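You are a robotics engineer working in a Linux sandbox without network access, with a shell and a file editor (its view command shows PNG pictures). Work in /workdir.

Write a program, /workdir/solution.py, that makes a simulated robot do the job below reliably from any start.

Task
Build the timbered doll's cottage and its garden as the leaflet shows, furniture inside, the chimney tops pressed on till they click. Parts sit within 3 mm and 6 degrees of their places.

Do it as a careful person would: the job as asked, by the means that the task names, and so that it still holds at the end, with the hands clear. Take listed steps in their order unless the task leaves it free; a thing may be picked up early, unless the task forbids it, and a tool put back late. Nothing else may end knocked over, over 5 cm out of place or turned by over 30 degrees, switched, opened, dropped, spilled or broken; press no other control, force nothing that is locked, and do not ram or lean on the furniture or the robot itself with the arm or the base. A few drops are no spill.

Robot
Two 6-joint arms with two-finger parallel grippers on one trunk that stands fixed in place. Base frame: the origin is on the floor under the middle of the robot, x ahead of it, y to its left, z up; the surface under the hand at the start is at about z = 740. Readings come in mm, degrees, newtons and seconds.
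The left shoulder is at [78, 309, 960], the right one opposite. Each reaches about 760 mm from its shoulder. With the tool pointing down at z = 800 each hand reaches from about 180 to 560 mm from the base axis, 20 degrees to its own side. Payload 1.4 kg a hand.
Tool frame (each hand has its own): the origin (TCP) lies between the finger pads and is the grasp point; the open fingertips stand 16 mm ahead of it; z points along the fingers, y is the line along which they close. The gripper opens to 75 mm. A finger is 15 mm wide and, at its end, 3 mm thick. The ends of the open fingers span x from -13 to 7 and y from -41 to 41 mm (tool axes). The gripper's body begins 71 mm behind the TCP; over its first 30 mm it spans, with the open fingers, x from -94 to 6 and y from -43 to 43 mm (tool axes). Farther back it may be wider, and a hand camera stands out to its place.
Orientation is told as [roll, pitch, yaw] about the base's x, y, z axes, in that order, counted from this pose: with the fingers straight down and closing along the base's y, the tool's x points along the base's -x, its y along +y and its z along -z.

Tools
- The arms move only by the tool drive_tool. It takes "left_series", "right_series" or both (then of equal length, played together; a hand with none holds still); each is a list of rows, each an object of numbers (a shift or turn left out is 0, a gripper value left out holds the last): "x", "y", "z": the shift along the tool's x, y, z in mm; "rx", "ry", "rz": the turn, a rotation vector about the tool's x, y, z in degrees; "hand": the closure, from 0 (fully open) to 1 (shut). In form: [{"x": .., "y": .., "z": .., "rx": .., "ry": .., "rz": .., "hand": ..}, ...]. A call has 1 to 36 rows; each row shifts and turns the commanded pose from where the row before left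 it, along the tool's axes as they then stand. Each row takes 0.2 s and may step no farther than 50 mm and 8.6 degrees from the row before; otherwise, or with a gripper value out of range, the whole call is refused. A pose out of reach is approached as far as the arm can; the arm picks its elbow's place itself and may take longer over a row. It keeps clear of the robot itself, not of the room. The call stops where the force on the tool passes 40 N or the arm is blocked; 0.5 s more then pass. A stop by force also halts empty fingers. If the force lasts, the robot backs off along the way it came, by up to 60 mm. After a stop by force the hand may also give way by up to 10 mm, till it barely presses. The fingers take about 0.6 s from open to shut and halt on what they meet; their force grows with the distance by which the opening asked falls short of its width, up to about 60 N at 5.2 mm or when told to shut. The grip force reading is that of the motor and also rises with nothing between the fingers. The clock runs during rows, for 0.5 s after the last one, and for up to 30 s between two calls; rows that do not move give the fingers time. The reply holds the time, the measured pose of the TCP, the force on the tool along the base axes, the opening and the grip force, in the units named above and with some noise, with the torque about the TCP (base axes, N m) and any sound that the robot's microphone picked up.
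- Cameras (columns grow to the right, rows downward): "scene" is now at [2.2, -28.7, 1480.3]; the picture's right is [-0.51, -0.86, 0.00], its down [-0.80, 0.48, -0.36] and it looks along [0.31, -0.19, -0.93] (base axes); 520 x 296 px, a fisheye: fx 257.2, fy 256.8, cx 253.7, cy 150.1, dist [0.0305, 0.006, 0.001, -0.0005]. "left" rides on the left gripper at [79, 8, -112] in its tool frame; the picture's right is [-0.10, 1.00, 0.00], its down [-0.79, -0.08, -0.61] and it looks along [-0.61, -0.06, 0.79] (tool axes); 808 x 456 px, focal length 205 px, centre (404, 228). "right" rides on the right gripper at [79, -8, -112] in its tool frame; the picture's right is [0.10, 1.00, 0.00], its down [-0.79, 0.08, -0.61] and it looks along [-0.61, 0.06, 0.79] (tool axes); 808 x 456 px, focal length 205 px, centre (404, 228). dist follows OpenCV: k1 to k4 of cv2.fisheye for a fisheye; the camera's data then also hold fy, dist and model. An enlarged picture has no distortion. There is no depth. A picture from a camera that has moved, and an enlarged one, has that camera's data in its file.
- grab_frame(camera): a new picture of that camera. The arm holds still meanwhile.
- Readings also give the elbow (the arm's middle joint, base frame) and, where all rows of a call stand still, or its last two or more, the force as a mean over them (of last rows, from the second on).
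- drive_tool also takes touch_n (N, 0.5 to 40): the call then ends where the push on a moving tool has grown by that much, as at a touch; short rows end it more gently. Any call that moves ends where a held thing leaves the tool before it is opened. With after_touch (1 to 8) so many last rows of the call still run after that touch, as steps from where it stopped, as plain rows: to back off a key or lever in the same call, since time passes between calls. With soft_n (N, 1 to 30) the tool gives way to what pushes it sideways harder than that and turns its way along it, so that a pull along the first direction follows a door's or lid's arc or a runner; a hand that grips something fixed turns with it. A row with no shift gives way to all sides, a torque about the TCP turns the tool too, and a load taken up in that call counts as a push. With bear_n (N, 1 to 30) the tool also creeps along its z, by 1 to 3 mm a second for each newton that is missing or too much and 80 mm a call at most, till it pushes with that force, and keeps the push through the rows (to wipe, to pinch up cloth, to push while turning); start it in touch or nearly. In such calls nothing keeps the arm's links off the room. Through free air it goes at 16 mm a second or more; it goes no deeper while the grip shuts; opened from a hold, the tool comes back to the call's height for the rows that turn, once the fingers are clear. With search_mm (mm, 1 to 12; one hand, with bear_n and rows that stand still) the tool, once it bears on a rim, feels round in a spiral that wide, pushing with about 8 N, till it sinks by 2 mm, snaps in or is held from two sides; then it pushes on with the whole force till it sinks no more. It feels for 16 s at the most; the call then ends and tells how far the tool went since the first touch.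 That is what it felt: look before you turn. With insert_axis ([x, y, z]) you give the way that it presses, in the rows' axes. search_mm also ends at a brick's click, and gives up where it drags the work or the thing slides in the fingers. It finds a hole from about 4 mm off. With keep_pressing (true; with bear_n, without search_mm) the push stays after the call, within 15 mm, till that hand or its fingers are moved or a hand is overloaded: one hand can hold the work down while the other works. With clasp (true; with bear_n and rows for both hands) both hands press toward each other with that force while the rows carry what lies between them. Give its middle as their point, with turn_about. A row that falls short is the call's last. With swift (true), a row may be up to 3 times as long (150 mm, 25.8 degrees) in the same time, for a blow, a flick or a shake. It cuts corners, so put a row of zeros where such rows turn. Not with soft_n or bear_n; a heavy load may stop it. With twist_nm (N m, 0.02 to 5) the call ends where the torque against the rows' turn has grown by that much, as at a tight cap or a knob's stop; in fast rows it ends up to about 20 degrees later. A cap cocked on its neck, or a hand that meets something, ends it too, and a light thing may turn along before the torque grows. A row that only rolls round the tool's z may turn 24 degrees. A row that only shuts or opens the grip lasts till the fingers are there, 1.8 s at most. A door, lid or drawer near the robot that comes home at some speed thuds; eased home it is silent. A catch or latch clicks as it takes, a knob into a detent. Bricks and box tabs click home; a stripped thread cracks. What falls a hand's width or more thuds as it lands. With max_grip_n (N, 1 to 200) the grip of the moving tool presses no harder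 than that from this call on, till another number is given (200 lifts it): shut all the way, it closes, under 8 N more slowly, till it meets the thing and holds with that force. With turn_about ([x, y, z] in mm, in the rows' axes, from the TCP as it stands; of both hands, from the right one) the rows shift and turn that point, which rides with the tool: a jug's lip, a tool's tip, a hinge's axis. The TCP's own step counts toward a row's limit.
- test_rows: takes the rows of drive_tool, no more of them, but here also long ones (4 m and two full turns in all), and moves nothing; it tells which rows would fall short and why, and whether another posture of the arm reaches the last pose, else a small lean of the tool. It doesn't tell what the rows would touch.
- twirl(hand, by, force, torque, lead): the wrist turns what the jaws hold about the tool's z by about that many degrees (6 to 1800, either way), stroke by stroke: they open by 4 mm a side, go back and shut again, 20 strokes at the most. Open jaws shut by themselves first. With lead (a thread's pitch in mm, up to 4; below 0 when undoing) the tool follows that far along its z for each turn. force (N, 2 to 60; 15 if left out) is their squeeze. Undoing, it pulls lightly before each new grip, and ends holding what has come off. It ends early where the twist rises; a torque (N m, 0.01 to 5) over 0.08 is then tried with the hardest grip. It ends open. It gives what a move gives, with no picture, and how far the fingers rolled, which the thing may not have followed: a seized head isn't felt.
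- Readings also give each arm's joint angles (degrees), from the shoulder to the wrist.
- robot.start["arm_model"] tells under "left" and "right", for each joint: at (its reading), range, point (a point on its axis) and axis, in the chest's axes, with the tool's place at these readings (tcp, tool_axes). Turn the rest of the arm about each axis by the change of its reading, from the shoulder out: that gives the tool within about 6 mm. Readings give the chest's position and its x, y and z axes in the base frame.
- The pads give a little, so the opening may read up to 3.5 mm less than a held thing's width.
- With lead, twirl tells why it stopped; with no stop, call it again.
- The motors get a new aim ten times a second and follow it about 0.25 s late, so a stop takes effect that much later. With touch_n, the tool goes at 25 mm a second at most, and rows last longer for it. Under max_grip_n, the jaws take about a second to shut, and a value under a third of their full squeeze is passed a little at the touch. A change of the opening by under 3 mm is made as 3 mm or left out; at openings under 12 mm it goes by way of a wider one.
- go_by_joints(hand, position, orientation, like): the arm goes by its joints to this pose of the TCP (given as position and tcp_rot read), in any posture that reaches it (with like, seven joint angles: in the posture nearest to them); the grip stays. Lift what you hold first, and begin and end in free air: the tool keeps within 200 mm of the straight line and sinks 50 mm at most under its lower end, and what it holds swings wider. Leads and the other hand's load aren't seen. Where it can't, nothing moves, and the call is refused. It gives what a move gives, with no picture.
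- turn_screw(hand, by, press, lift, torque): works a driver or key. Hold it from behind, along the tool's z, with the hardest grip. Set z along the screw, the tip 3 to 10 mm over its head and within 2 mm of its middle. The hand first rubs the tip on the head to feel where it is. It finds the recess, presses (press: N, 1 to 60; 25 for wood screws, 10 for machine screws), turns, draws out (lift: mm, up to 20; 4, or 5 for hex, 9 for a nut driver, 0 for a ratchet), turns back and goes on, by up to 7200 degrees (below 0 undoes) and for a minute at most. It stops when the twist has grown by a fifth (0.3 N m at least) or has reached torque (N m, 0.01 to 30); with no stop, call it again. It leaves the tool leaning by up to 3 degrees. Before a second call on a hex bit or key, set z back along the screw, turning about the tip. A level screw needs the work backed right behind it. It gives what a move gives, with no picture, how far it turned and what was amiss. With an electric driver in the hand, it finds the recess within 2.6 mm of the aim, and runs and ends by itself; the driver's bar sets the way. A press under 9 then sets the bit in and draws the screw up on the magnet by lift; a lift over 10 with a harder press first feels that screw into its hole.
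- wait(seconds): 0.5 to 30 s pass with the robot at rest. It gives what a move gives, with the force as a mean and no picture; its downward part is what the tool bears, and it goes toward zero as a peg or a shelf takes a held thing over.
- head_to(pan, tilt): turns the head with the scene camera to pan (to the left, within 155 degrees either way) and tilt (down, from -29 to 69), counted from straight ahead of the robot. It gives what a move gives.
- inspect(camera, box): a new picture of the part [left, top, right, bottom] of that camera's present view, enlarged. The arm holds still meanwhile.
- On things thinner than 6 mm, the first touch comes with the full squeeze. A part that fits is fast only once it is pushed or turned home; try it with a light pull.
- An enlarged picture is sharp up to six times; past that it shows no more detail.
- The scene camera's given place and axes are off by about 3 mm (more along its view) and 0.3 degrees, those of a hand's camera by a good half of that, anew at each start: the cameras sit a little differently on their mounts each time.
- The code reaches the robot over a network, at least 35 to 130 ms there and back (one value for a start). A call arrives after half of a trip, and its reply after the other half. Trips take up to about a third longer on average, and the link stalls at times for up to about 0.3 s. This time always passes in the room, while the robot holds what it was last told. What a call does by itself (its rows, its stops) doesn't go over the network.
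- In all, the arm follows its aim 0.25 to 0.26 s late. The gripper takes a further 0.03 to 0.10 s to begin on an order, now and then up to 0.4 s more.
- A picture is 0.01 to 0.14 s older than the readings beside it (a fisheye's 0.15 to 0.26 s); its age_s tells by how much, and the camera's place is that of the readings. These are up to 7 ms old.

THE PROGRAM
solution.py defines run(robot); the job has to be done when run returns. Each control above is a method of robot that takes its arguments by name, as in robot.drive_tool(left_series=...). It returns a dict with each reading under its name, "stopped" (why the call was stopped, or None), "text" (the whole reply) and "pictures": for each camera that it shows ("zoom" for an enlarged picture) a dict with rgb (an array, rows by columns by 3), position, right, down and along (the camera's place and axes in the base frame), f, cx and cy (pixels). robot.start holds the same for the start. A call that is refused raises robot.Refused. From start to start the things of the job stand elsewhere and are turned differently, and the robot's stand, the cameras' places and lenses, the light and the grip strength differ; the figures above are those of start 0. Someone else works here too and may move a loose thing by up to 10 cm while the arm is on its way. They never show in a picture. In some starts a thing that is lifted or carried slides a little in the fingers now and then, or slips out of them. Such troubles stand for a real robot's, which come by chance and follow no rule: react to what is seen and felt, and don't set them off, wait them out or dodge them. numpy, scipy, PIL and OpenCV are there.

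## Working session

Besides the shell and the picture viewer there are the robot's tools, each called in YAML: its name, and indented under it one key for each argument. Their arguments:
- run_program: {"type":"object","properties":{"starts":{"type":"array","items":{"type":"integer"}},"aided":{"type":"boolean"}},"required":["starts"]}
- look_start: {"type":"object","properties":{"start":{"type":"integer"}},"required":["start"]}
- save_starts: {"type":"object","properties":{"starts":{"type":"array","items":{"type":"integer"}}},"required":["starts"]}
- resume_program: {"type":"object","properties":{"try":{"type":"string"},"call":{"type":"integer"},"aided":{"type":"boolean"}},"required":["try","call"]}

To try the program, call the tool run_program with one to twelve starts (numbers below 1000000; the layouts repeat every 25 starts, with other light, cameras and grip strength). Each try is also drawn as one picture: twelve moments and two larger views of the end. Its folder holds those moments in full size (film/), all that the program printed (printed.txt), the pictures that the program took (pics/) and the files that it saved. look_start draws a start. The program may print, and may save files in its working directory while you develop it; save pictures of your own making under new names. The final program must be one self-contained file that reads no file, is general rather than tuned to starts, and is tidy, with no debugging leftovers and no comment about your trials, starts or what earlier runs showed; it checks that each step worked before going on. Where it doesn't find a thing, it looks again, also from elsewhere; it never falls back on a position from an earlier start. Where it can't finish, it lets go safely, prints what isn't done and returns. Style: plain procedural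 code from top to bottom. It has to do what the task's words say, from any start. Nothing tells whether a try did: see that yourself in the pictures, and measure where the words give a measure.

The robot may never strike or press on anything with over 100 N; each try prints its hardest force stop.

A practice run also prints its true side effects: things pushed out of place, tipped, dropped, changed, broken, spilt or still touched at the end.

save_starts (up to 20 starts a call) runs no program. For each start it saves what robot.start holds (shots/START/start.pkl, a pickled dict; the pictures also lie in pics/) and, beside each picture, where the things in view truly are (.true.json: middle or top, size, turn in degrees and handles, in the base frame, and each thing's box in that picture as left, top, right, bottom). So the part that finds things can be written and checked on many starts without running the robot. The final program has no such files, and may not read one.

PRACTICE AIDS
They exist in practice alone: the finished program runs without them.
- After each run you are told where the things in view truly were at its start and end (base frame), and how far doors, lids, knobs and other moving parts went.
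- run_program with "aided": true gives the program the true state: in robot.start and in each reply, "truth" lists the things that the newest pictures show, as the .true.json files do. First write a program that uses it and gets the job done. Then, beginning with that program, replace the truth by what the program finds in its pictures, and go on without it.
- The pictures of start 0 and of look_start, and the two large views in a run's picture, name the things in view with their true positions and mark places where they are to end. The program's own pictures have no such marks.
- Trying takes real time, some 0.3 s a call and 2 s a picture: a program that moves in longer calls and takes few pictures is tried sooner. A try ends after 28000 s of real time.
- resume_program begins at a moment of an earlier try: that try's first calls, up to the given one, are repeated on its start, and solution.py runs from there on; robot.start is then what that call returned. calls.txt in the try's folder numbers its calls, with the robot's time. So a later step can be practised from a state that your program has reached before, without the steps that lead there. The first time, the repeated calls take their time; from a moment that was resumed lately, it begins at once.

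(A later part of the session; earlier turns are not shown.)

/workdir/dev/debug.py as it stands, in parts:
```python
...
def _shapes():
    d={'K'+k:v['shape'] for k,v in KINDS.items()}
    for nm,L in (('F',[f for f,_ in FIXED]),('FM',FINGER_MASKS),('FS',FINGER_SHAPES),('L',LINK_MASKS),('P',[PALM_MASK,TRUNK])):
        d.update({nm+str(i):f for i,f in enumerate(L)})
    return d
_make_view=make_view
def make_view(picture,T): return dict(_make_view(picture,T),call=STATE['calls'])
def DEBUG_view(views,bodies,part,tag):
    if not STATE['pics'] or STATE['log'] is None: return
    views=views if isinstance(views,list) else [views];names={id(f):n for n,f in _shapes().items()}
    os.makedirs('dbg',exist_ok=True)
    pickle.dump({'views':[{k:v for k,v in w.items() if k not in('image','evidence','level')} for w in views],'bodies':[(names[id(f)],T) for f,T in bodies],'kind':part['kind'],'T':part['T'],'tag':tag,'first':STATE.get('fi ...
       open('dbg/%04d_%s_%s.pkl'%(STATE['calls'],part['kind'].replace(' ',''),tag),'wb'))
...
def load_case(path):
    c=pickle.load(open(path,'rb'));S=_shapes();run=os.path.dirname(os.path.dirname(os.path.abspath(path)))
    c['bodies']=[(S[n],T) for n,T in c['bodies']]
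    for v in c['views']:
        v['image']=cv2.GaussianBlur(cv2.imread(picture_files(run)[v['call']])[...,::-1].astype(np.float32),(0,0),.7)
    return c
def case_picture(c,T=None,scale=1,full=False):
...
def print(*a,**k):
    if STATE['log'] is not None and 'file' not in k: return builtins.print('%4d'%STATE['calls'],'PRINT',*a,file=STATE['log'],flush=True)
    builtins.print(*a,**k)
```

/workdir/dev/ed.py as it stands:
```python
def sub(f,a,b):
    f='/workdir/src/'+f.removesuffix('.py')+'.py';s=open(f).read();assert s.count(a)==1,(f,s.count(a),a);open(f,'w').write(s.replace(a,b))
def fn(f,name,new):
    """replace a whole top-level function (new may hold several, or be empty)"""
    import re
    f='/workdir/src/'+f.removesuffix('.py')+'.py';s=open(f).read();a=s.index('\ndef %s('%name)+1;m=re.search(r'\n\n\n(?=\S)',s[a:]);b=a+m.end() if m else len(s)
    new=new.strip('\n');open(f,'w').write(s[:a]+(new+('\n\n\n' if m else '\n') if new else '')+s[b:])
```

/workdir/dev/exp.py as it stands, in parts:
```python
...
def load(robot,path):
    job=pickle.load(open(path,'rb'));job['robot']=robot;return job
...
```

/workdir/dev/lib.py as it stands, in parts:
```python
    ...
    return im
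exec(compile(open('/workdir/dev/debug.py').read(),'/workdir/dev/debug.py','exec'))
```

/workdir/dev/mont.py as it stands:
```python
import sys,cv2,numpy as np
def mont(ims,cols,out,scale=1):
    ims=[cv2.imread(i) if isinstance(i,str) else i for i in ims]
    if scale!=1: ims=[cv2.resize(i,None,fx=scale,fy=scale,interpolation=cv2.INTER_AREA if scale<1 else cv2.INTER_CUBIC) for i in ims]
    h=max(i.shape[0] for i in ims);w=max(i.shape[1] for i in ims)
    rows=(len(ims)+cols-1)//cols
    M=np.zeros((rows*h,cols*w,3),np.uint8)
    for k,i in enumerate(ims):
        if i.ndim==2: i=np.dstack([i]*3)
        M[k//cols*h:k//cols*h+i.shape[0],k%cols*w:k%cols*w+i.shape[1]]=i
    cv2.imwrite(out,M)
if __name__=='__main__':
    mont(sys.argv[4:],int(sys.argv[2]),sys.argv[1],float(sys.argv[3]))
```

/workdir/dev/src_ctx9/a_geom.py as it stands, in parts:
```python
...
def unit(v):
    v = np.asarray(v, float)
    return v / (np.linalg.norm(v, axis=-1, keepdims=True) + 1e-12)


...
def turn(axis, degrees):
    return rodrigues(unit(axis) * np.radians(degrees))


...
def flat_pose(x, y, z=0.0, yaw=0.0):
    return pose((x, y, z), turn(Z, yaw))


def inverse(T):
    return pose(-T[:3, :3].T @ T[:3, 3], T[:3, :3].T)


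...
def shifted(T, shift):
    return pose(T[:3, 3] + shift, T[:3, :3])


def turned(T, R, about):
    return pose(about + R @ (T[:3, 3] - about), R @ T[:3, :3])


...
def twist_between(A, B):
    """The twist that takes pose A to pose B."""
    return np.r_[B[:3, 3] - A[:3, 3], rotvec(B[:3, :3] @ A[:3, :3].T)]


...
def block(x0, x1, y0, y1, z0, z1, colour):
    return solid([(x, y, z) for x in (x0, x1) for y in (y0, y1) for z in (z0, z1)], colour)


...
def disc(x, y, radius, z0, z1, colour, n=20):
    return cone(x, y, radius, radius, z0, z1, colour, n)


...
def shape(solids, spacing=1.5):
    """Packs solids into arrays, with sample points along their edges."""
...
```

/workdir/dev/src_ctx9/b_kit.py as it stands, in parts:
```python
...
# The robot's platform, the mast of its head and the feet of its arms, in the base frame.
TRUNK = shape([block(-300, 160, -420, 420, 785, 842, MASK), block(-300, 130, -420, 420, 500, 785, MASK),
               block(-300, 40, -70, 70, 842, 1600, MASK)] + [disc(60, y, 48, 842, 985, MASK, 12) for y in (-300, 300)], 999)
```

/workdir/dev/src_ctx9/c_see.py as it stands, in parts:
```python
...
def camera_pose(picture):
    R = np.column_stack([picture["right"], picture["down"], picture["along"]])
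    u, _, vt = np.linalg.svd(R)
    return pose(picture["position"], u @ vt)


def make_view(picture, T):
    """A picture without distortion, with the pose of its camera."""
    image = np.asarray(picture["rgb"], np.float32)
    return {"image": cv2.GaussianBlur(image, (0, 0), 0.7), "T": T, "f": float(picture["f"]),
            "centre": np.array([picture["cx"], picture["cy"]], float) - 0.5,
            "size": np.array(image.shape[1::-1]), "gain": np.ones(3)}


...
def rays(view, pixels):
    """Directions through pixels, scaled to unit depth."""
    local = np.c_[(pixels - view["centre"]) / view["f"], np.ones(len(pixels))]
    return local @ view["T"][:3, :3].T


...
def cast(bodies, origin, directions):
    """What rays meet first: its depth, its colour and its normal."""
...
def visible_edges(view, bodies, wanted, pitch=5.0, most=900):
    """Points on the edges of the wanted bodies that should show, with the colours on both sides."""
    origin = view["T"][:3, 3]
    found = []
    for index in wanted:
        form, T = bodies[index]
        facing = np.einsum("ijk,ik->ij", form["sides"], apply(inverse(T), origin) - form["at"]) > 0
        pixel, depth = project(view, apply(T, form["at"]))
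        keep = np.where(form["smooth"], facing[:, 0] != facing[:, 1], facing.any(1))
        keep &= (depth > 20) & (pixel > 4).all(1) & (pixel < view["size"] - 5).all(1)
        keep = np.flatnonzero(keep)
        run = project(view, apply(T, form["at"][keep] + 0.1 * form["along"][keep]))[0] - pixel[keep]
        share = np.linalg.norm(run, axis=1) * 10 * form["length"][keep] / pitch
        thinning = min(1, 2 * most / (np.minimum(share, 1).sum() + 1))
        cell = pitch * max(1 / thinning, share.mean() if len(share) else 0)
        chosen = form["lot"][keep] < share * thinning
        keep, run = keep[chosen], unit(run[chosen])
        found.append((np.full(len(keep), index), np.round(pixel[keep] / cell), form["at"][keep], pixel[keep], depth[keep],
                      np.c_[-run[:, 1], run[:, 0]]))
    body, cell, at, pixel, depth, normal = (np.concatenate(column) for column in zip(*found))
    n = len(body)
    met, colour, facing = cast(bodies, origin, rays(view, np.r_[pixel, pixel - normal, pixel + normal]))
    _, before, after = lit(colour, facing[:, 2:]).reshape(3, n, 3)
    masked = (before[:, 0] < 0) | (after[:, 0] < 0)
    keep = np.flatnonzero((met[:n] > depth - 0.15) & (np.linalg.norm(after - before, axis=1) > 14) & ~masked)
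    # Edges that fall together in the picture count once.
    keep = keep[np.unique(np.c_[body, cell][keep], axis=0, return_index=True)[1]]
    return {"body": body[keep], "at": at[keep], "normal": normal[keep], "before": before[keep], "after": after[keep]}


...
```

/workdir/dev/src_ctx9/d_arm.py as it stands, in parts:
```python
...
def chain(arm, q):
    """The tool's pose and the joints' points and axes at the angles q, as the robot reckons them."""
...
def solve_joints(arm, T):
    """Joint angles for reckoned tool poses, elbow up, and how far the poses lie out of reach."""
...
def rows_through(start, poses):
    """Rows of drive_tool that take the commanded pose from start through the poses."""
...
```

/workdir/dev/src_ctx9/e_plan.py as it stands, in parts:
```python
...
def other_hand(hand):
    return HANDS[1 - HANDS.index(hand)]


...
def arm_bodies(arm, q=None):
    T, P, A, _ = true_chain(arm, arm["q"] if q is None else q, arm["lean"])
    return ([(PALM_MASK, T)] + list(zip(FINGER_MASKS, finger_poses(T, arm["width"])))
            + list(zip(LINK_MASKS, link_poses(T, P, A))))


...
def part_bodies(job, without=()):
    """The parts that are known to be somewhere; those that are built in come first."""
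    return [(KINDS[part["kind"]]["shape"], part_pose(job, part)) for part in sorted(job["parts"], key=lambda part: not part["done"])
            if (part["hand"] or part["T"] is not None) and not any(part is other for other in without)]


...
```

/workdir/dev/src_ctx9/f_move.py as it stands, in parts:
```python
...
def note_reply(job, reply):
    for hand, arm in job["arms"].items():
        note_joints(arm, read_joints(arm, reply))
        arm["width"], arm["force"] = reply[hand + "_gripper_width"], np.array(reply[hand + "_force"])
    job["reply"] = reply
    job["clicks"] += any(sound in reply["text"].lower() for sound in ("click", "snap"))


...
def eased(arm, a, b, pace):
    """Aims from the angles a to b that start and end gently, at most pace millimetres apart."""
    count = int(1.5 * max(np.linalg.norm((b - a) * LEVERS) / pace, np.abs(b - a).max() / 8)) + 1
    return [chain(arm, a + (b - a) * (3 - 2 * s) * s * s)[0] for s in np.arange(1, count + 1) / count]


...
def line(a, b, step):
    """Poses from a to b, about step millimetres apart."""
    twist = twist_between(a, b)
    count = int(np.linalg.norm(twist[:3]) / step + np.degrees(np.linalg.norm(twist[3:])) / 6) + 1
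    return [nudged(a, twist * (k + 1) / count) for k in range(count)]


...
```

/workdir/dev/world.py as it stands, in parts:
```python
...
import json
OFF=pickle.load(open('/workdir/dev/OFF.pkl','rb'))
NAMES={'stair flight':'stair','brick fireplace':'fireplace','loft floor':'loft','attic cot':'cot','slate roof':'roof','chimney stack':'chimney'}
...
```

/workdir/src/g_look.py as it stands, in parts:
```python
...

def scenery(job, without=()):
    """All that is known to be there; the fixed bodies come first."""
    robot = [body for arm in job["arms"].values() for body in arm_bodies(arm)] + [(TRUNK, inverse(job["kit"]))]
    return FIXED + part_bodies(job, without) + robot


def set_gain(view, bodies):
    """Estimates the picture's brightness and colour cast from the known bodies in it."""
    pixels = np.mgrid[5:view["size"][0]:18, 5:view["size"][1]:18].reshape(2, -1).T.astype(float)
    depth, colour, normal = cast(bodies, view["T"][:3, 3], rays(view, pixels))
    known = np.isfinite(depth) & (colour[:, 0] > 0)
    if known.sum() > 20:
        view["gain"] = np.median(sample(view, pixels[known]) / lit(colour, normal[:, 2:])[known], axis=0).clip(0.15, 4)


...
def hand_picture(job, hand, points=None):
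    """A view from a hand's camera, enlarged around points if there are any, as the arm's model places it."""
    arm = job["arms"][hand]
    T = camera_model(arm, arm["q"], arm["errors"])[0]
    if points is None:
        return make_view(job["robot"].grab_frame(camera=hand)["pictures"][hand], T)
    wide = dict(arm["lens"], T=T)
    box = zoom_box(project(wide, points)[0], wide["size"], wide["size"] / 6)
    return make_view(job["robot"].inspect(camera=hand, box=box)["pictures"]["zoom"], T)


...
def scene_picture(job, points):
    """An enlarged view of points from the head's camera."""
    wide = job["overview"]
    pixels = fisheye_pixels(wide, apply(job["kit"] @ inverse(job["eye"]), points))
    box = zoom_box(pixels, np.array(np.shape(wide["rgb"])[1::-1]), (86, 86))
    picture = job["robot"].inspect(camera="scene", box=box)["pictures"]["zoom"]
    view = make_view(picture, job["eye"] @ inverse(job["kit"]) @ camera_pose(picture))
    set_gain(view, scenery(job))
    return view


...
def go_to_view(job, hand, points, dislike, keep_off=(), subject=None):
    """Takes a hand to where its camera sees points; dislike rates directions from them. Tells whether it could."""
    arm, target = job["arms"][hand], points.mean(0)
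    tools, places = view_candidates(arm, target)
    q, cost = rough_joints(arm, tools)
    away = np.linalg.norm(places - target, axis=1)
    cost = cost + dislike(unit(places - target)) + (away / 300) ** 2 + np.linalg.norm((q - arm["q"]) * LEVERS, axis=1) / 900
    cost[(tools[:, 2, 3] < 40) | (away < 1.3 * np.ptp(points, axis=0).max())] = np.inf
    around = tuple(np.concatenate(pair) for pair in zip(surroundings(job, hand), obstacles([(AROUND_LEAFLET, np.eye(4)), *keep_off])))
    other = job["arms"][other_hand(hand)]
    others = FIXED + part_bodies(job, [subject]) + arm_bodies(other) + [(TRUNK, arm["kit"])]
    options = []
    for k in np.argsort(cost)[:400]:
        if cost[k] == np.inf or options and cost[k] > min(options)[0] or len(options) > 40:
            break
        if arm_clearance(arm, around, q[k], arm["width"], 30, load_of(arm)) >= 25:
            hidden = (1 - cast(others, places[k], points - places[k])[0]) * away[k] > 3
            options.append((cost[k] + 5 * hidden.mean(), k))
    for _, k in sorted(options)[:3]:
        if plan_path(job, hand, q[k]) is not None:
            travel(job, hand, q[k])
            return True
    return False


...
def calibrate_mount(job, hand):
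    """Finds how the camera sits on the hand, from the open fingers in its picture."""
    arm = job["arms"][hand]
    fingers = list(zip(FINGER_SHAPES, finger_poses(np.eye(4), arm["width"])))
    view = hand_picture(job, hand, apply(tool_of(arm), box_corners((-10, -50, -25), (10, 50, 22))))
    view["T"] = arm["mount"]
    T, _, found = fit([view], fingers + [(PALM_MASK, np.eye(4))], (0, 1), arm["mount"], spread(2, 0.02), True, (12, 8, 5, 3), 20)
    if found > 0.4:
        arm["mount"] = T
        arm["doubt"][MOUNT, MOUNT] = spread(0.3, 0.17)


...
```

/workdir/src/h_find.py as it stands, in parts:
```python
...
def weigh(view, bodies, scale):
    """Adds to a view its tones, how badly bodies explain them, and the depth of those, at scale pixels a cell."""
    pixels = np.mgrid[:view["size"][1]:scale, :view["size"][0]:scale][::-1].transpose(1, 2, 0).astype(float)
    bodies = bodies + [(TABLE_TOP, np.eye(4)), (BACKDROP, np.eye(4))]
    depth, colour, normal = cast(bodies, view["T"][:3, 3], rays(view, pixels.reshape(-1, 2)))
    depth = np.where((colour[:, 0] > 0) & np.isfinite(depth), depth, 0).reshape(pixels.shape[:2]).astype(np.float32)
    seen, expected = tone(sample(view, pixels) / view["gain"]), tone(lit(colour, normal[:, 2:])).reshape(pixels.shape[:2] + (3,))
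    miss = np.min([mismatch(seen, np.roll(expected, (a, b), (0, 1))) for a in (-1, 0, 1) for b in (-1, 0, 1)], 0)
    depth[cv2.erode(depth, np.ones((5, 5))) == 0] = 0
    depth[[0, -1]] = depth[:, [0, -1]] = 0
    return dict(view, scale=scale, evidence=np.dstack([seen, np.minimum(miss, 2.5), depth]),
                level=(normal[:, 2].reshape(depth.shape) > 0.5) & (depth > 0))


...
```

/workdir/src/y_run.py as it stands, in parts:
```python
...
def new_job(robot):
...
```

```bash
cd /workdir && cat > dev/t.py <<'EOF'
import sys;sys.path.insert(0,'/workdir/dev')
from ed import *
sub('c_see','''def make_view(picture, T):
    """A picture without distortion, with the pose of its camera."""''','''def make_view(picture, T, masks):
    """A picture without distortion, with the pose of its camera and the bodies that were in its way."""''')
sub('c_see','"gain": np.ones(3)}','"gain": np.ones(3), "masks": masks}')
sub('c_see','met, colour, facing = cast(bodies, origin,','met, colour, facing = cast(bodies + view["masks"], origin,')
fn('g_look','scenery','''
def scenery(job, without=()):
    """The kit as far as it is known; the fixed bodies come first."""
    return FIXED + part_bodies(job, without)


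def robot_masks(job, hands=HANDS):
    return [body for hand in hands for body in arm_bodies(job["arms"][hand])] + [(TRUNK_MASK, inverse(job["kit"]))]
''')
sub('g_look','depth, colour, normal = cast(bodies, view["T"][:3, 3], rays(view, pixels))','depth, colour, normal = cast(bodies + view["masks"], view["T"][:3, 3], rays(view, pixels))')
sub('g_look','["pictures"][hand], T)','["pictures"][hand], T, robot_masks(job))')
sub('g_look','["pictures"]["zoom"], T)','["pictures"]["zoom"], T, robot_masks(job))')
sub('g_look','@ camera_pose(picture))\n    set_gain','@ camera_pose(picture), [])\n    set_gain')
sub('g_look','''    other = job["arms"][other_hand(hand)]
    others = FIXED + part_bodies(job, [subject]) + arm_bodies(other) + [(TRUNK, arm["kit"])]
''','''    others = scenery(job, [subject]) + robot_masks(job, [other_hand(hand)])
''')
sub('g_look','''    view["T"] = arm["mount"]
    T, _, found = fit([view], fingers + [(PALM_MASK, np.eye(4))], (0, 1),''','''    view.update({"T": arm["mount"], "masks": [(PALM_MASK, np.eye(4))]})
    T, _, found = fit([view], fingers, (0, 1),''')
sub('h_find','bodies = bodies + [(TABLE_TOP, np.eye(4)), (BACKDROP, np.eye(4))]','bodies = bodies + view["masks"] + [(TABLE_TOP, np.eye(4)), (BACKDROP, np.eye(4))]')
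sub('b_kit','''TRUNK = shape([block(-300, 160, -420, 420, 785, 842, MASK), block(-300, 130, -420, 420, 500, 785, MASK),
               block(-300, 40, -70, 70, 842, 1600, MASK)] + [disc(60, y, 48, 842, 985, MASK, 12) for y in (-300, 300)], 999)''',
'''TRUNK, TRUNK_MASK = (shape([block(-300, 160 + more, -420, 420, 785, 856 + more, MASK), block(-300, 130, -420, 420, 500, 785, MASK),
                            block(-300, 40, -70, 70, 842, 1600, MASK)] + [disc(60, y, 48, 842, 985, MASK, 12) for y in (-300, 300)], 999)
                     for more in (0, 12))''')
s=open('/workdir/dev/debug.py').read()
s=s.replace("[PALM_MASK,TRUNK]","[PALM_MASK,TRUNK,TRUNK_MASK]")
s=s.replace("def make_view(picture,T): return dict(_make_view(picture,T),","def make_view(picture,T,masks): return dict(_make_view(picture,T,masks),")
s=s.replace("{k:v for k,v in w.items() if k not in('image','evidence','level')}","{k:([(names[id(f)],T) for f,T in v] if k=='masks' else v) for k,v in w.items() if k not in('image','evidence','level')}")
s=s.replace("    for v in c['views']:\n","    for v in c['views']:\n        v['masks']=[(S[n],T) for n,T in v.get('masks',[])]\n")
open('/workdir/dev/debug.py','w').write(s)
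EOF
python3 dev/t.py; python3 dev/names.py; grep -n "scenery(job" src/*.py | grep -v "^src/h_find\|^src/i_work"; sed -n '/def scene_picture/,/return view/p' src/g_look.py; awk '$1>=238' runs/040_start14/log.txt | cut -c1-150; grep -n "^ *\(169\|170\|171\|172\|173\|176\|177\|178\|179\|180\|181\|184\|222\|223\|224\|225\|231\|232\|233\|234\|235\|236\) " runs/040_start14/moves.txt | cut -c1-230
```

```text
ARGS make_arm make_view
unused set()
src/g_look.py:10:def scenery(job, without=()):
src/g_look.py:57:    view, bodies = hand_picture(job, hand, points), scenery(job)
src/g_look.py:96:    set_gain(view, scenery(job))
src/g_look.py:147:    others = scenery(job, [subject]) + robot_masks(job, [other_hand(hand)])
def scene_picture(job, points):
    """An enlarged view of points from the head's camera."""
    wide = job["overview"]
    pixels = fisheye_pixels(wide, apply(job["kit"] @ inverse(job["eye"]), points))
    box = zoom_box(pixels, np.array(np.shape(wide["rgb"])[1::-1]), (86, 86))
    picture = job["robot"].inspect(camera="scene", box=box)["pictures"]["zoom"]
    view = make_view(picture, job["eye"] @ inverse(job["kit"]) @ camera_pose(picture), [])
    set_gain(view, scenery(job))
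    return view
 238    held 0.57 ['0.71', '0.78'] [-0.2   0.7  -0.88] [-0.24  0.04  0.19] sd [0.17 0.25 0.18]
 238    aligned 1.45 -1.26
 239    hover 1.75 -0.58
 240    hover 1.95 -3.04
 241    hover 2.56 -3.28
 242    hover 3.11 5.19
 243    hover 3.50 -3.67
 244    hover 2.37 1.82
 246    held 0.60 ['0.68', '0.73'] [0.38 0.07 0.35] [-0.04 -0.    0.02] sd [0.18 0.26 0.18]
 246    aligned 2.56 2.18
 247    hover 1.54 3.28
 248    hover 0.69 -3.71
 249    hover 0.67 -2.30
 251    held 0.54 ['0.69', '0.80'] [-0.23 -0.14 -0.67] [ 0.14 -0.02  0.1 ] sd [0.18 0.24 0.18]
 251    aligned 0.65 -2.95
 252    lowered to 4 errors 1.49 -1.09 [-0.6 -0.6  4.4]
 254    held 0.52 ['0.64', '0.78'] [ 0.28 -0.35  1.1 ] [ 0.78 -0.15 -0.12] sd [0.22 0.37 0.2 ]
 254    entered 1.07 0.12
 260    placed 0.65 off 0.33 angle 0.23 [-0.13  0.3  -0.05]
 261 SAVED fireplace clock 488 real 323 cpu 111
 261 END cpu 111 real 323
130:169 335.0 right 7 [16.18 44.68 75.42] q [ 36.24  56.63  57.73  68.51  96.35 -51.29] dq [ 0.1   0.53  0.7  -0.16 -0.16  0.06] lag [-3.95 -1.41 -6.71] F [0.7 0.4 1.2] w 17.0
131:170 337.0 right 7 [14.7  44.44 74.13] q [ 36.32  56.74  57.89  68.63  96.31 -51.29] dq [ 0.19  0.52  0.57 -0.28 -0.05 -0.02] lag [-3.15 -0.36 -6.18] F [-5.7 -3.6 -0.3] w 17.0
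132:171 339.1 right 7 [13.6  45.06 70.69] q [ 36.49  56.8   58.59  67.89  96.38 -51.3 ] dq [ 0.14  0.51 -0.19  0.4  -0.02 -0.09] lag [-2.04 -0.15 -2.81] F [1.  0.5 0. ] w 17.0
133:172 341.4 right 8 [16.07 46.83 75.7 ] q [ 36.48  56.77  57.38  68.68  96.39 -51.38] dq [ 0.18  0.53  0.57 -0.03  0.04 -0.08] lag [-3.72 -1.22 -6.01] F [0.6 0.1 0.3] w 17.0
134:173 343.4 right 7 [14.3  46.54 74.75] q [ 36.6   56.76  57.7   68.73  96.4  -51.37] dq [ 0.1   0.57  0.48 -0.15  0.09 -0.14] lag [-2.6  -1.44 -5.99] F [ 0.6 -0.2  1.4] w 17.0
137:176 346.6 right 7 [13.25 46.55 71.84] q [ 36.41  56.71  58.48  67.98  96.4  -51.4 ] dq [ 0.01  0.56 -0.03  0.3   0.26 -0.17] lag [-1.4  -1.96 -3.59] F [0.7 1.7 0.7] w 17.0
138:177 348.9 right 8 [13.7  46.7  74.11] q [ 36.31  56.49  58.27  68.27  96.4  -51.41] dq [-0.04  0.77 -0.09  0.2   0.39 -0.2 ] lag [-0.77 -2.49 -4.93] F [1.8 1.4 0.7] w 17.0
139:178 350.9 right 7 [16.21 46.44 74.83] q [ 36.11  56.93  57.31  68.69  96.49 -51.61] dq [ 0.01  0.44  0.7  -0.17  0.43 -0.04] lag [-2.33 -3.14 -5.56] F [0.2 0.3 1.4] w 17.0
140:179 353.1 right 7 [14.23 45.2  72.29] q [ 36.26  57.    57.91  68.51  96.52 -51.51] dq [-0.18  0.25  0.51 -0.19  0.49 -0.1 ] lag [-0.29 -3.74 -3.37] F [-6.2 -5.   0.5] w 17.0
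141:180 355.3 right 8 [14.6  44.68 73.19] q [ 36.12  56.7   58.2   68.29  96.69 -51.59] dq [-0.1   0.38  0.3  -0.1   0.38 -0.01] lag [-0.57 -2.71 -3.6 ] F [ 0.9 -0.1  0.6] w 17.0
142:181 357.4 right 7 [16.63 46.1  74.94] q [ 36.12  56.63  57.8   68.17  96.71 -51.58] dq [-0.13  0.43  0.61  0.02  0.35  0.02] lag [-2.21 -4.09 -5.08] F [-0.3  0.5  1.5] w 17.0
145:184 360.6 right 7 [15.19 45.28 75.9 ] q [ 36.07  56.52  57.95  68.54  96.7  -51.42] dq [-0.19  0.74  0.35 -0.07  0.12 -0.09] lag [-1.55 -3.45 -6.69] F [ 0.3 -0.1  1.1] w 17.0
183:222 431.8 left 7 [  0.52 -33.22  63.74] q [ 45.66  63.33  50.09  33.67  61.61 -34.7 ] dq [ 0.18  0.33  0.28 -0.09 -0.27  0.64] lag [-3.88 -0.41 -4.71] F [ 2.  -1.7  2.6] w 23.0
184:223 434.1 left 8 [  1.61 -36.05  68.89] q [ 45.74  63.7   48.3   34.8   61.6  -34.38] dq [ 0.16  0.01  1.6  -0.95 -0.47  0.47] lag [-5.27  0.76 -7.73] F [ 0.9 -1.1  0.7] w 23.0
185:224 436.1 left 7 [ -0.87 -33.36  63.62] q [ 45.7   63.3   50.12  33.82  61.58 -34.41] dq [ 0.21  0.25  0.33 -0.3  -0.66  0.45] lag [-4.31 -1.72 -3.46] F [ 0.8 -0.8  0.3] w 23.0
186:225 438.3 left 8 [ -0.24 -35.11  66.24] q [ 45.8   63.26  49.71  33.83  61.57 -34.32] dq [ 0.11  0.35  0.22 -0.11 -0.84  0.34] lag [-4.18 -1.04 -4.  ] F [ 0.9 -0.2  0.5] w 23.0
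192:231 445.1 left 8 [ -0.17 -36.16  69.15] q [ 45.81  63.43  48.83  34.6   61.2  -34.31] dq [ 0.09  0.43  0.68 -0.48 -0.54  0.37] lag [-3.81  0.19 -7.19] F [ 1.  -0.1  0.6] w 23.0
193:232 447.1 left 7 [ -1.06 -34.59  64.85] q [ 45.77  63.3   50.01  33.7   61.2  -34.29] dq [ 0.1   0.63 -0.34  0.3  -0.48  0.33] lag [-3.   -0.55 -4.47] F [ 0.4 -1.5  1.5] w 23.0
194:233 449.2 left 7 [ -0.05 -35.36  69.74] q [ 45.75  63.27  48.98  34.69  61.22 -34.4 ] dq [ 0.11  0.81  0.17 -0.29 -0.44  0.42] lag [-3.41 -0.28 -8.38] F [-1.5  1.2  1.1] w 23.0
195:234 451.2 left 7 [ -1.76 -35.28  65.15] q [ 45.87  63.41  49.7   33.99  61.22 -34.3 ] dq [-0.    0.84 -0.48  0.25 -0.4   0.36] lag [-1.8  -0.02 -5.67] F [ 1.1 -1.5  0.9] w 23.0
196:235 453.2 left 7 [  0.41 -37.7   71.97] q [ 45.79  63.58  47.99  35.09  61.22 -34.31] dq [ 0.02  0.75  0.89 -0.63 -0.36  0.34] lag [ -3.65   1.69 -11.65] F [-0.3  0.5  1. ] w 23.0
197:236 455.3 left 7 [ -1.29 -35.85  66.01] q [ 45.72  63.69  48.98  34.49  61.2  -34.33] dq [ 0.02  0.65  0.56 -0.42 -0.3   0.35] lag [-2.86  1.22 -8.95] F [ 1.6 -0.4  0.7] w 23.0
```

```bash
cd /workdir && grep -n "make_view" src/d_arm.py && sed -i 's/make_view(start\["pictures"\]\[hand\], np.eye(4))/make_view(start["pictures"][hand], np.eye(4), [])/' src/d_arm.py && python3 dev/names.py; sed -n 1,178p src/d_arm.py
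```

```text
31:               lens=dict(make_view(start["pictures"][hand], None), image=None))
ARGS make_arm make_view
unused set()
# ---------------------------------------------------------------------------
# Arms: kinematics, and learning how the true hand differs from its readings
# ---------------------------------------------------------------------------

HANDS = ("left", "right")
JOINTS = [0, 1, 3, 4, 5, 6]
STRAIGHT_ELBOW = 38.0  # nearer to straight, the arm no longer follows its commands well
# Unknowns of an arm: shift and tilt of its foot, and per joint its offset, sag and backlash,
# and the shift and turn of its camera on the mount.
FOOT, OFFSET, SAG, BACKLASH, MOUNT = (slice(k, k + 6) for k in range(0, 30, 6))
ARM_DOUBT = np.r_[[12.0] * 3, [0.012] * 3, [2.0] * 6, 0.01, 0.15, 0.15, 0.5, 0.5, 0.01,
                  0.12, 0.04, 0.04, 0.04, 0.1, 0.1, [1.7] * 3, [0.003] * 3]
MODEL_NOISE = spread(0.3, 0.07)


def read_pose(reply, hand):
    R = Rotation.from_euler("xyz", reply[hand + "_tcp_rot"], degrees=True).as_matrix()
    return pose(reply[hand + "_position"], R @ DOWN)


def make_arm(start, hand):
    model = start["arm_model"][hand]
    chest = np.array([0.0, 0.0, np.round(start["chest position"][2])])
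    u, _, vt = np.linalg.svd(np.array(model["tool_axes"]).T)
    arm = {"hand": hand, "at": np.array(model["at"])[JOINTS], "range": np.array(model["range"])[JOINTS],
           "points": np.array(model["point"])[JOINTS] + chest, "axes": unit(np.array(model["axis"])[JOINTS]),
           "tool": pose(model["tcp"] + chest, u @ vt)}
    arm.update(q=arm["at"].copy(), aim=arm["tool"], lean=np.zeros(6), kit=np.eye(4), held=None,
               width=start[hand + "_gripper_width"], errors=np.zeros(30), doubt=np.diag(ARM_DOUBT ** 2),
               mount=inverse(arm["tool"]) @ camera_pose(start["pictures"][hand]), bias=np.zeros(6), looked=np.zeros(6),
               lens=dict(make_view(start["pictures"][hand], None), image=None))
    square = np.array([0, 0, 90, 90, 90, 0.0])
    arm["tool"], arm["points"], arm["axes"] = chain(arm, square)
    arm["at"] = square
    return arm


def chain(arm, q):
    """The tool's pose and the joints' points and axes at the angles q, as the robot reckons them."""
    R, t = np.eye(3), np.zeros(3)
    points, axes = np.zeros((6, 3)), np.zeros((6, 3))
    for i, angle in enumerate(np.radians(q - arm["at"])):
        points[i], axes[i] = R @ arm["points"][i] + t, R @ arm["axes"][i]
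        R = R @ rodrigues(arm["axes"][i] * angle)
        t = points[i] - R @ arm["points"][i]
    return pose(t, R) @ arm["tool"], points, axes


def reckoned(arm, q):
    """The tool's poses at many sets of angles, as the robot reckons them."""
    T = np.eye(4)
    for point, axis, angles in zip(arm["points"], arm["axes"], np.radians(q - arm["at"]).T):
        joint = np.tile(np.eye(4), (len(q), 1, 1))
        joint[:, :3, :3] = Rotation.from_rotvec(np.outer(angles, axis)).as_matrix()
        T = T @ pose(point) @ joint @ pose(-point)
    return T @ arm["tool"]


def jacobian(point, points, axes):
    """The twist at a point per degree of each joint."""
    return np.radians(np.vstack([np.cross(axes, point - points).T, axes.T]))


def solve_joints(arm, T):
    """Joint angles for reckoned tool poses, elbow up, and how far the poses lie out of reach."""
    P, A = arm["points"], arm["axes"]
    whole = T @ inverse(arm["tool"])
    R = whole[..., :3, :3]
    wrist = R @ [P[5, 0], P[5, 1], P[4, 2]] + whole[..., :3, 3] - P[0]
    azimuth = np.arctan2(wrist[..., 1], wrist[..., 0])
    c, s = np.cos(azimuth)[..., None], np.sin(azimuth)[..., None]
    radial, across = c * R[..., 0, :] + s * R[..., 1, :], c * R[..., 1, :] - s * R[..., 0, :]
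    pitch, swing = np.arctan2(radial[..., 2], R[..., 2, 2]), -np.arcsin(np.clip(across[..., 2], -1, 1))
    roll = np.arctan2(across[..., 0], across[..., 1])
    drop = P[3, 2] - P[4, 2]
    out = np.hypot(wrist[..., 0], wrist[..., 1]) + P[0, 0] + drop * np.sin(pitch) - P[1, 0]
    up = wrist[..., 2] + P[0, 2] + drop * np.cos(pitch) - P[1, 2]
    upper, fore = np.linalg.norm(P[2] - P[1]), np.linalg.norm(P[3] - P[2])
    span = np.hypot(out, up)
    bend = np.arccos(np.clip((span ** 2 - upper ** 2 - fore ** 2) / (2 * upper * fore), -1, 1))
    shoulder = np.arctan2(out, up) - np.arctan2(fore * np.sin(bend), upper + fore * np.cos(bend))
    elbow = bend - np.arctan2(P[3, 0] - P[2, 0], P[3, 2] - P[2, 2])
    change = [azimuth * A[0, 2], shoulder, elbow, pitch - shoulder - elbow, swing * A[4, 0], roll * A[5, 2]]
    return arm["at"] + np.degrees(np.stack(change, -1)), span - upper - fore


def foot_of(arm, errors):
    return arm["kit"] @ turned(pose(errors[FOOT][:3]), rodrigues(errors[FOOT][3:]), arm["points"][0])


def true_chain(arm, q, lean, errors=None):
    """The tool's true pose in the kit's frame, with the joints' points, axes and loads."""
    errors = arm["errors"] if errors is None else errors
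    T, P, A = chain(arm, q)
    weights = ((1, 12, P[1:3].mean(0)), (2, 10, P[2:4].mean(0)), (3, 6, P[4]), (5, 8, P[5] + 40 * T[:3, 2]))
    load = sum(newtons / 1000 * (np.cross(centre - P, -Z) * A).sum(1) * (np.arange(6) <= link)
               for link, newtons, centre in weights)
    T, P, A = chain(arm, q + errors[OFFSET] + errors[SAG] * load - errors[BACKLASH] * lean)
    foot = foot_of(arm, errors)
    return foot @ T, apply(foot, P), A @ foot[:3, :3].T, load


def mount_of(arm, errors=None):
    return nudged(arm["mount"], (arm["errors"] if errors is None else errors)[MOUNT])


def camera_model(arm, q, errors):
    """The hand camera's true pose, and its derivative by the arm's unknowns."""
    T, P, A, load = true_chain(arm, q, arm["lean"], errors)
    camera = T @ mount_of(arm, errors)
    J = jacobian(camera[:3, 3], P, A)
    K, R, O = arm["kit"][:3, :3], T[:3, :3], np.zeros((3, 3))
    foot = np.block([[K, np.cross(K.T, camera[:3, 3] - P[0]).T], [O, K]])
    return camera, np.hstack([foot, J, J * load, -J * arm["lean"], np.block([[R, O], [O, R]])])


def learn_arm(arm, camera, cov, trusted):
    """A Kalman step: the camera was seen to be there. A surprise from a trusted view shakes the belief in the foot."""
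    q, errors = arm["q"], arm["errors"]
    expected, H = camera_model(arm, q, errors)
    miss = twist_between(expected, camera)
    if trusted and miss @ np.linalg.solve(H @ arm["doubt"] @ H.T + cov, miss) > 25:
        arm["doubt"][:3, :3] += np.outer(miss[:3], miss[:3])
    for _ in range(3):
        expected, H = camera_model(arm, q, errors)
        gain = arm["doubt"] @ H.T @ np.linalg.inv(H @ arm["doubt"] @ H.T + cov)
        errors = arm["errors"] + gain @ (twist_between(expected, camera) + H @ (errors - arm["errors"]))
    arm["errors"], arm["doubt"] = errors, arm["doubt"] - gain @ H @ arm["doubt"]


def rough_joints(arm, goals):
    """The readings at which the tool is near true poses, and a cost that is infinite out of reach."""
    q, beyond = solve_joints(arm, inverse(foot_of(arm, arm["errors"])) @ goals)
    q = q - arm["errors"][OFFSET]
    room = np.minimum(q - arm["range"][:, 0], arm["range"][:, 1] - q)
    room[..., 2] = np.minimum(room[..., 2], q[..., 2] - STRAIGHT_ELBOW)
    room[..., 4] -= 4
    cost = (np.clip(1 - (room - 6) / 16, 0, None) ** 2).sum(-1)
    return q, np.where((room.min(-1) > 6) & (beyond < 0), cost, np.inf)


def joints_for(arm, goal):
    """The readings at which the tool truly is at goal."""
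    q = rough_joints(arm, goal)[0]
    return q - arm["errors"][SAG] * true_chain(arm, q, np.zeros(6))[3]


def tool_of(arm):
    return true_chain(arm, arm["q"], arm["lean"])[0]


def note_joints(arm, q):
    arm["lean"] = np.clip(arm["lean"] + np.where(np.abs(q - arm["q"]) > 0.04, q - arm["q"], 0) / 0.15, -1, 1)
    arm["q"] = q


def read_joints(arm, reply):
    """The joint angles that best agree with all readings of a reply."""
    q = np.array(reply[arm["hand"] + "_joint angles"])[JOINTS]
    T, P, A = chain(arm, q)
    weight = np.r_[[1 / 0.12] * 3, [1 / 0.0012] * 3]
    J = np.vstack([jacobian(T[:3, 3], P, A) * weight[:, None], np.eye(6) / 0.05])
    miss = np.r_[twist_between(T, read_pose(reply, arm["hand"])) * weight, np.zeros(6)]
    return q + np.linalg.lstsq(J, miss, rcond=None)[0]


def rows_through(start, poses):
    """Rows of drive_tool that take the commanded pose from start through the poses."""
    rows = []
    for goal in poses:
        distance, angle = gap(start, goal)
        count = int(max(distance / 48, angle / 8.4)) + 1
        twist = twist_between(start, goal) / count
        for _ in range(count):
            local = np.r_[twist[:3] @ start[:3, :3], np.degrees(twist[3:] @ start[:3, :3])]
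            rows.append(dict(zip(("x", "y", "z", "rx", "ry", "rz"), local.tolist())))
            start = nudged(start, twist)
    return rows
```

```bash
cd /workdir && sed -i 's/make_view(start\["pictures"\]\[hand\], None)/make_view(start["pictures"][hand], None, [])/' src/d_arm.py && python3 dev/names.py && cat > dev/x3.py <<'EOF'
from lib import *
def run(robot):
    job=new_job(robot);hand='left';arm=job['arms'][hand];out=[];rng=np.random.default_rng(1)
    def go(aims,still=1):
        rows=rows_through(arm['aim'],aims)+[{'x':0.}]*still;arm['aim']=aims[-1] if aims else arm['aim']
        r=robot.drive_tool(left_series=rows);note_reply(job,r)
        if r['stopped'] or 'out of reach' in r['text']: print(r['stopped'],r['text'][:200])
        return r
    for q3 in (60,45,32):
        q0=np.array([-25,66-(q3-45)*.5,q3,40,75,20.]);T0=chain(arm,q0)[0];print(T0[:3,3],T0[:3,2])
        go(eased(arm,solve_joints(arm,arm['aim'])[0],q0-[0,4,0,0,0,0],50))
        rad=unit((T0[:3,3]-arm['points'][0])*[1,1,0])
        for v in ('now','fast','slow','in','out','still','roll','pitch','hop'):
            for rep in range(9):
                T=shifted(T0,rng.normal(0,.7,3));S=shifted(T,18*Z+{'in':-12,'out':6}.get(v,0)*rad)
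                up=line(arm['aim'],S,10);n={'fast':10,'slow':2.3}.get(v,4.6);down=line(S,T,n)
                if v=='roll': down=down[:-1]+[T@flat_pose(0,0,0,4),T]
                if v=='pitch': down=[turned(D,turn(np.cross(Z,rad),a),D[:3,3]) for D,a in zip(down,(-3,-2,-1,0))]
                if v=='hop': down=[shifted(T,12*Z),shifted(T,12*Z),T]
                r=go(up+down,4 if v=='still' else 1)
                out.append((q3,v,T,arm['q'].copy(),np.r_[r['left_force'],r['left_moment']]))
    pickle.dump((out,arm),open('x3.pkl','wb'))
EOF
cat > solution.py <<'EOF'
import sys; sys.path.insert(0,'/workdir/dev')
from x3 import run
EOF
```

```text
unused set()
```

run_program:
  starts: [0]

```text
start 0: the program ran to its end; ended at 547 s after 246 calls; force stops 0; side effects: none; picture: runs/041_start0/film.png
truly, at the start (base frame, mm): long wall panel middle [628.0, 152.0, 778.0], turned -90.0 degrees; red door panel middle [576.0, 240.0, 778.0], turned -90.0 degrees; side wall panel middle [524.0, 120.0, 778.0], turned -90.0 degrees; window panel middle [524.0, 240.0, 778.0], turned -90.0 degrees; side wall panel middle [576.0, 120.0, 778.0], turned -90.0 degrees; window panel middle [472.0, 102.0, 778.0], turned -90.0 degrees; brick fireplace middle [514.0, 304.0, 772.0], turned -99.0 degrees; stair flight middle [404.0, 326.0, 764.0], turned 161.0 degrees; loft floor middle [392.0, 155.0, 763.0], turned -90.0 degrees; gable panel middle [468.0, -295.0, 774.0], turned -90.0 degrees; gable panel middle [520.0, -295.0, 774.0], turned -90.0 degrees; attic cot middle [331.0, -411.0, 755.0], turned -20.0 degrees; slate roof middle [600.0, -330.0, 788.0], turned -90.0 degrees; chimney stack middle [390.0, -439.0, 764.0], turned 139.0 degrees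; picket fence middle [438.0, -25.0, 763.0], turned -90.0 degrees; picket fence middle [438.0, -135.0, 763.0], turned -90.0 degrees
truly, at the end (base frame, mm): long wall panel middle [628.0, 152.0, 778.0], turned -90.0 degrees; red door panel middle [576.0, 240.0, 778.0], turned -90.0 degrees; side wall panel middle [524.0, 120.0, 778.0], turned -90.0 degrees; window panel middle [524.0, 240.0, 778.0], turned -90.0 degrees; side wall panel middle [576.0, 120.0, 778.0], turned -90.0 degrees; window panel middle [472.0, 102.0, 778.0], turned -90.0 degrees; brick fireplace middle [514.0, 304.0, 772.0], turned -99.0 degrees; stair flight middle [404.0, 326.0, 764.0], turned 161.0 degrees; loft floor middle [392.0, 155.0, 763.0], turned -90.0 degrees; gable panel middle [468.0, -295.0, 774.0], turned -90.0 degrees; gable panel middle [520.0, -295.0, 774.0], turned -90.0 degrees; attic cot middle [331.0, -411.0, 755.0], turned -20.0 degrees; slate roof middle [600.0, -330.0, 788.0], turned -90.0 degrees; chimney stack middle [390.0, -439.0, 764.0], turned 139.0 degrees; picket fence middle [438.0, -25.0, 763.0], turned -90.0 degrees; picket fence middle [438.0, -135.0, 763.0], turned -90.0 degrees
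[569.42 473.93 803.94] [ 0.43 -0.09 -0.9 ]
[616.52 495.9  813.75] [ 0.53 -0.04 -0.84]
[650.26 511.62 824.29] [ 0.62  0.   -0.79]
```

```bash
cd /workdir && cat > dev/x3a.py <<'EOF'
from lib import *
out,arm=pickle.load(open(sys.argv[1],'rb'))
rows={}
for q3,v,T,q,F in out:
    M,P,A=chain(arm,q);rad=unit((T[:3,3]-arm['points'][0])*[1,1,0]);B=np.array([rad,np.cross(Z,rad),Z])
    tau=np.cross(A,M[:3,3]-P)@F[:3]/1000+A@F[3:]
    qc=q-np.degrees(tau/STIFFNESS)
    e=twist_between(T,M);c=twist_between(T,chain(arm,qc)[0])
    rows.setdefault((q3,v),[]).append(np.r_[B@e[:3],q-solve_joints(arm,T)[0],np.degrees(tau/STIFFNESS)[1:4]])
for k,r in rows.items():
    r=np.array(r)[1:];print('%s %-6s'%k,'err',r.mean(0)[:3],'sd',r.std(0)[:3],'dq',r.mean(0)[4:7],'sd',r.std(0)[4:7],'tau',r.mean(0)[9:],r.std(0)[9:])
for k in sys.argv[2:]:
    a,b=k.split(',');print(np.array(rows[int(a),b]))
EOF
python3 dev/x3a.py runs/041_start0/x3.pkl 45,now 45,in
```

```text
60 now    err [0.8  2.99 6.82] sd [1.5  0.27 2.63] dq [-0.78 -0.11  0.46] sd [0.19 0.49 0.26] tau [-0.34 -0.4  -0.95] [0.24 0.25 0.74]
60 fast   err [0.02 2.77 5.89] sd [0.74 0.64 1.89] dq [-0.98  0.49  0.03] sd [0.18 0.27 0.19] tau [-0.33 -0.3  -0.57] [0.2  0.36 1.14]
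60 slow   err [-2.18  2.22  3.73] sd [1.01 0.31 1.32] dq [-1.06  1.1  -0.13] sd [0.15 0.31 0.13] tau [-0.45 -0.63 -1.7 ] [0.29 0.23 0.53]
60 in     err [-7.46  1.88  4.98] sd [1.01 0.17 0.88] dq [-2.34  3.21 -0.67] sd [0.26 0.3  0.12] tau [0.47 1.   3.21] [0.31 0.26 0.51]
60 out    err [-5.71  2.41  4.89] sd [1.03 0.31 2.12] dq [-2.15  2.91 -0.87] sd [0.16 0.32 0.2 ] tau [-0.37 -0.47 -1.14] [0.18 0.18 0.47]
60 still  err [-7.24  3.19  4.1 ] sd [0.63 0.35 1.37] dq [-2.42  3.6  -1.2 ] sd [0.14 0.14 0.11] tau [-0.39 -0.5  -1.22] [0.17 0.16 0.45]
60 roll   err [-8.79  3.1   4.73] sd [0.74 0.44 1.59] dq [-2.82  4.22 -1.4 ] sd [0.27 0.31 0.23] tau [-0.24 -0.24 -0.49] [0.27 0.47 1.47]
60 pitch  err [-8.92  3.61  9.3 ] sd [0.59 0.46 0.68] dq [-3.93  5.46 -2.26] sd [0.13 0.3  0.19] tau [0.32 0.94 3.07] [0.16 0.15 0.46]
60 hop    err [-7.15  3.4  12.34] sd [0.46 0.41 0.97] dq [-3.64  4.2  -1.25] sd [0.08 0.15 0.14] tau [-0.58 -0.42 -0.5 ] [0.2  0.24 0.64]
45 now    err [-8.04  3.37 12.07] sd [1.01 0.38 2.12] dq [-4.32  5.83 -1.96] sd [0.11 0.37 0.2 ] tau [-0.51 -0.35 -0.44] [0.17 0.22 0.72]
45 fast   err [-9.08  3.25  6.84] sd [0.96 0.43 2.63] dq [-3.86  6.   -2.15] sd [0.21 0.22 0.14] tau [-0.38 -0.5  -1.42] [0.13 0.37 1.53]
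45 slow   err [-13.02   3.77   1.88] sd [1.23 0.43 1.5 ] dq [-4.27  7.77 -3.03] sd [0.3  0.73 0.41] tau [-0.38 -0.65 -2.04] [0.18 0.26 0.86]
45 in     err [-17.18   3.32   4.66] sd [0.54 0.37 0.78] dq [-6.08 10.67 -4.32] sd [0.12 0.16 0.13] tau [0.49 1.09 3.67] [0.31 0.35 0.95]
45 out    err [-15.5    2.98   2.66] sd [1.02 0.44 3.08] dq [-5.58 10.22 -4.5 ] sd [0.24 0.37 0.29] tau [-0.5  -0.57 -1.42] [0.27 0.22 0.66]
45 still  err [-15.44   2.9    1.98] sd [0.76 0.56 1.34] dq [-5.56 10.36 -4.69] sd [0.2  0.37 0.18] tau [-0.33 -0.52 -1.54] [0.09 0.13 0.42]
45 roll   err [-15.7    2.71   0.55] sd [0.52 0.35 1.4 ] dq [-5.58 10.74 -5.09] sd [0.19 0.31 0.25] tau [-0.08 -0.12 -0.33] [0.28 0.46 1.4 ]
45 pitch  err [-14.15   2.58   6.45] sd [0.7  0.66 1.36] dq [-6.44 11.29 -5.62] sd [0.27 0.44 0.25] tau [0.31 0.87 3.  ] [0.2  0.31 0.95]
45 hop    err [-13.51   2.29   6.97] sd [0.92 0.29 2.31] dq [-5.88 10.   -4.54] sd [0.2  0.31 0.17] tau [-0.41 -0.32 -0.54] [0.29 0.41 1.27]
32 now    err [-14.77   3.39   6.34] sd [0.66 0.44 2.66] dq [-8.   14.47 -6.67] sd [0.44 0.46 0.23] tau [-0.52 -0.56 -1.45] [0.22 0.26 0.9 ]
32 fast   err [-15.26   3.49   4.38] sd [0.7  0.47 1.98] dq [-7.93 14.75 -6.91] sd [0.55 0.83 0.43] tau [-0.61 -0.76 -2.22] [0.13 0.16 0.53]
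32 slow   err [-15.88   3.49   3.54] sd [0.78 0.49 2.28] dq [-8.18 15.44 -7.34] sd [0.38 0.51 0.32] tau [-0.53 -0.51 -1.19] [0.18 0.19 0.56]
32 in     err [-17.65   3.49   1.8 ] sd [1.02 0.23 1.02] dq [-8.65 16.75 -8.17] sd [0.17 0.41 0.34] tau [0.49 1.02 3.52] [0.25 0.46 1.54]
32 out    err [-17.35   3.92  -1.72] sd [1.11 0.29 2.62] dq [-7.53 15.11 -6.96] sd [0.25 0.4  0.28] tau [-0.4  -0.64 -2.05] [0.2  0.16 0.52]
32 still  err [-15.78   4.97   2.87] sd [1.18 0.46 3.54] dq [-7.57 14.25 -6.4 ] sd [0.57 0.49 0.28] tau [-0.62 -0.72 -1.96] [0.18 0.17 0.62]
32 roll   err [-15.6    6.56   5.32] sd [0.65 0.32 2.33] dq [-7.43 13.39 -5.69] sd [0.42 0.59 0.43] tau [-0.44 -0.63 -1.92] [0.33 0.39 1.25]
32 pitch  err [-14.86   5.85  10.74] sd [1.21 0.72 1.61] dq [-8.55 14.75 -6.74] sd [0.19 0.57 0.3 ] tau [0.48 1.06 3.82] [0.35 0.38 1.04]
32 hop    err [-14.36   7.09  14.16] sd [0.73 0.61 2.53] dq [-8.65 14.2  -6.13] sd [0.49 0.76 0.38] tau [-0.56 -0.47 -0.99] [0.3  0.21 0.41]
[[ -7.54   2.9   14.07  -0.39  -4.46   5.66  -1.81  -0.21  -0.45  -0.56  -0.41  -0.63]
 [ -7.97   3.03  12.26  -0.41  -4.34   5.81  -1.97  -0.24  -0.5   -0.37  -0.05   0.58]
 [ -8.01   3.27  12.88  -0.45  -4.49   6.    -2.06  -0.31  -0.56  -0.52  -0.24   0.09]
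 [ -7.1    3.66  14.    -0.48  -4.23   5.25  -1.58  -0.32  -0.58  -0.47  -0.13   0.46]
 [-10.23   3.03   7.47  -0.45  -4.22   6.55  -2.33  -0.33  -0.56  -0.51  -0.52  -1.23]
 [ -6.53   3.11  15.04  -0.42  -4.43   5.47  -1.86  -0.32  -0.55  -0.71  -0.57  -1.07]
 [ -8.41   3.98  11.25  -0.53  -4.31   5.97  -2.05  -0.35  -0.64  -0.41  -0.29  -0.4 ]
 [ -7.87   3.88  11.14  -0.51  -4.13   5.65  -1.93  -0.32  -0.61  -0.83  -0.72  -1.45]
 [ -8.22   3.02  12.51  -0.41  -4.42   5.91  -1.92  -0.25  -0.46  -0.28  -0.25  -0.5 ]]
[[-18.87   4.35   4.97  -0.65  -6.18  10.7   -3.89  -0.25  -0.65   0.63   1.13   3.64]
 [-17.08   2.57   4.39  -0.45  -5.97  10.51  -4.22  -0.21  -0.55   0.47   1.18   4.12]
 [-16.09   3.68   4.57  -0.55  -5.95  10.51  -4.42  -0.24  -0.63   0.52   1.25   4.27]
 [-18.01   2.96   3.26  -0.49  -5.88  10.53  -4.09  -0.17  -0.52   0.29   1.02   3.78]
 [-16.79   3.28   5.32  -0.5   -6.16  10.73  -4.37  -0.17  -0.53   0.76   1.28   4.02]
 [-17.21   3.69   4.3   -0.57  -6.04  10.68  -4.36  -0.26  -0.68   1.05   1.6    4.76]
 [-17.43   3.68   6.1   -0.56  -6.21  10.6   -4.15  -0.21  -0.6    0.5    0.98   3.17]
 [-17.64   3.37   4.4   -0.53  -6.22  11.01  -4.49  -0.22  -0.63   0.43   1.09   3.79]
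 [-17.2    3.31   4.96  -0.51  -6.18  10.81  -4.41  -0.17  -0.55  -0.1    0.29   1.42]]
```

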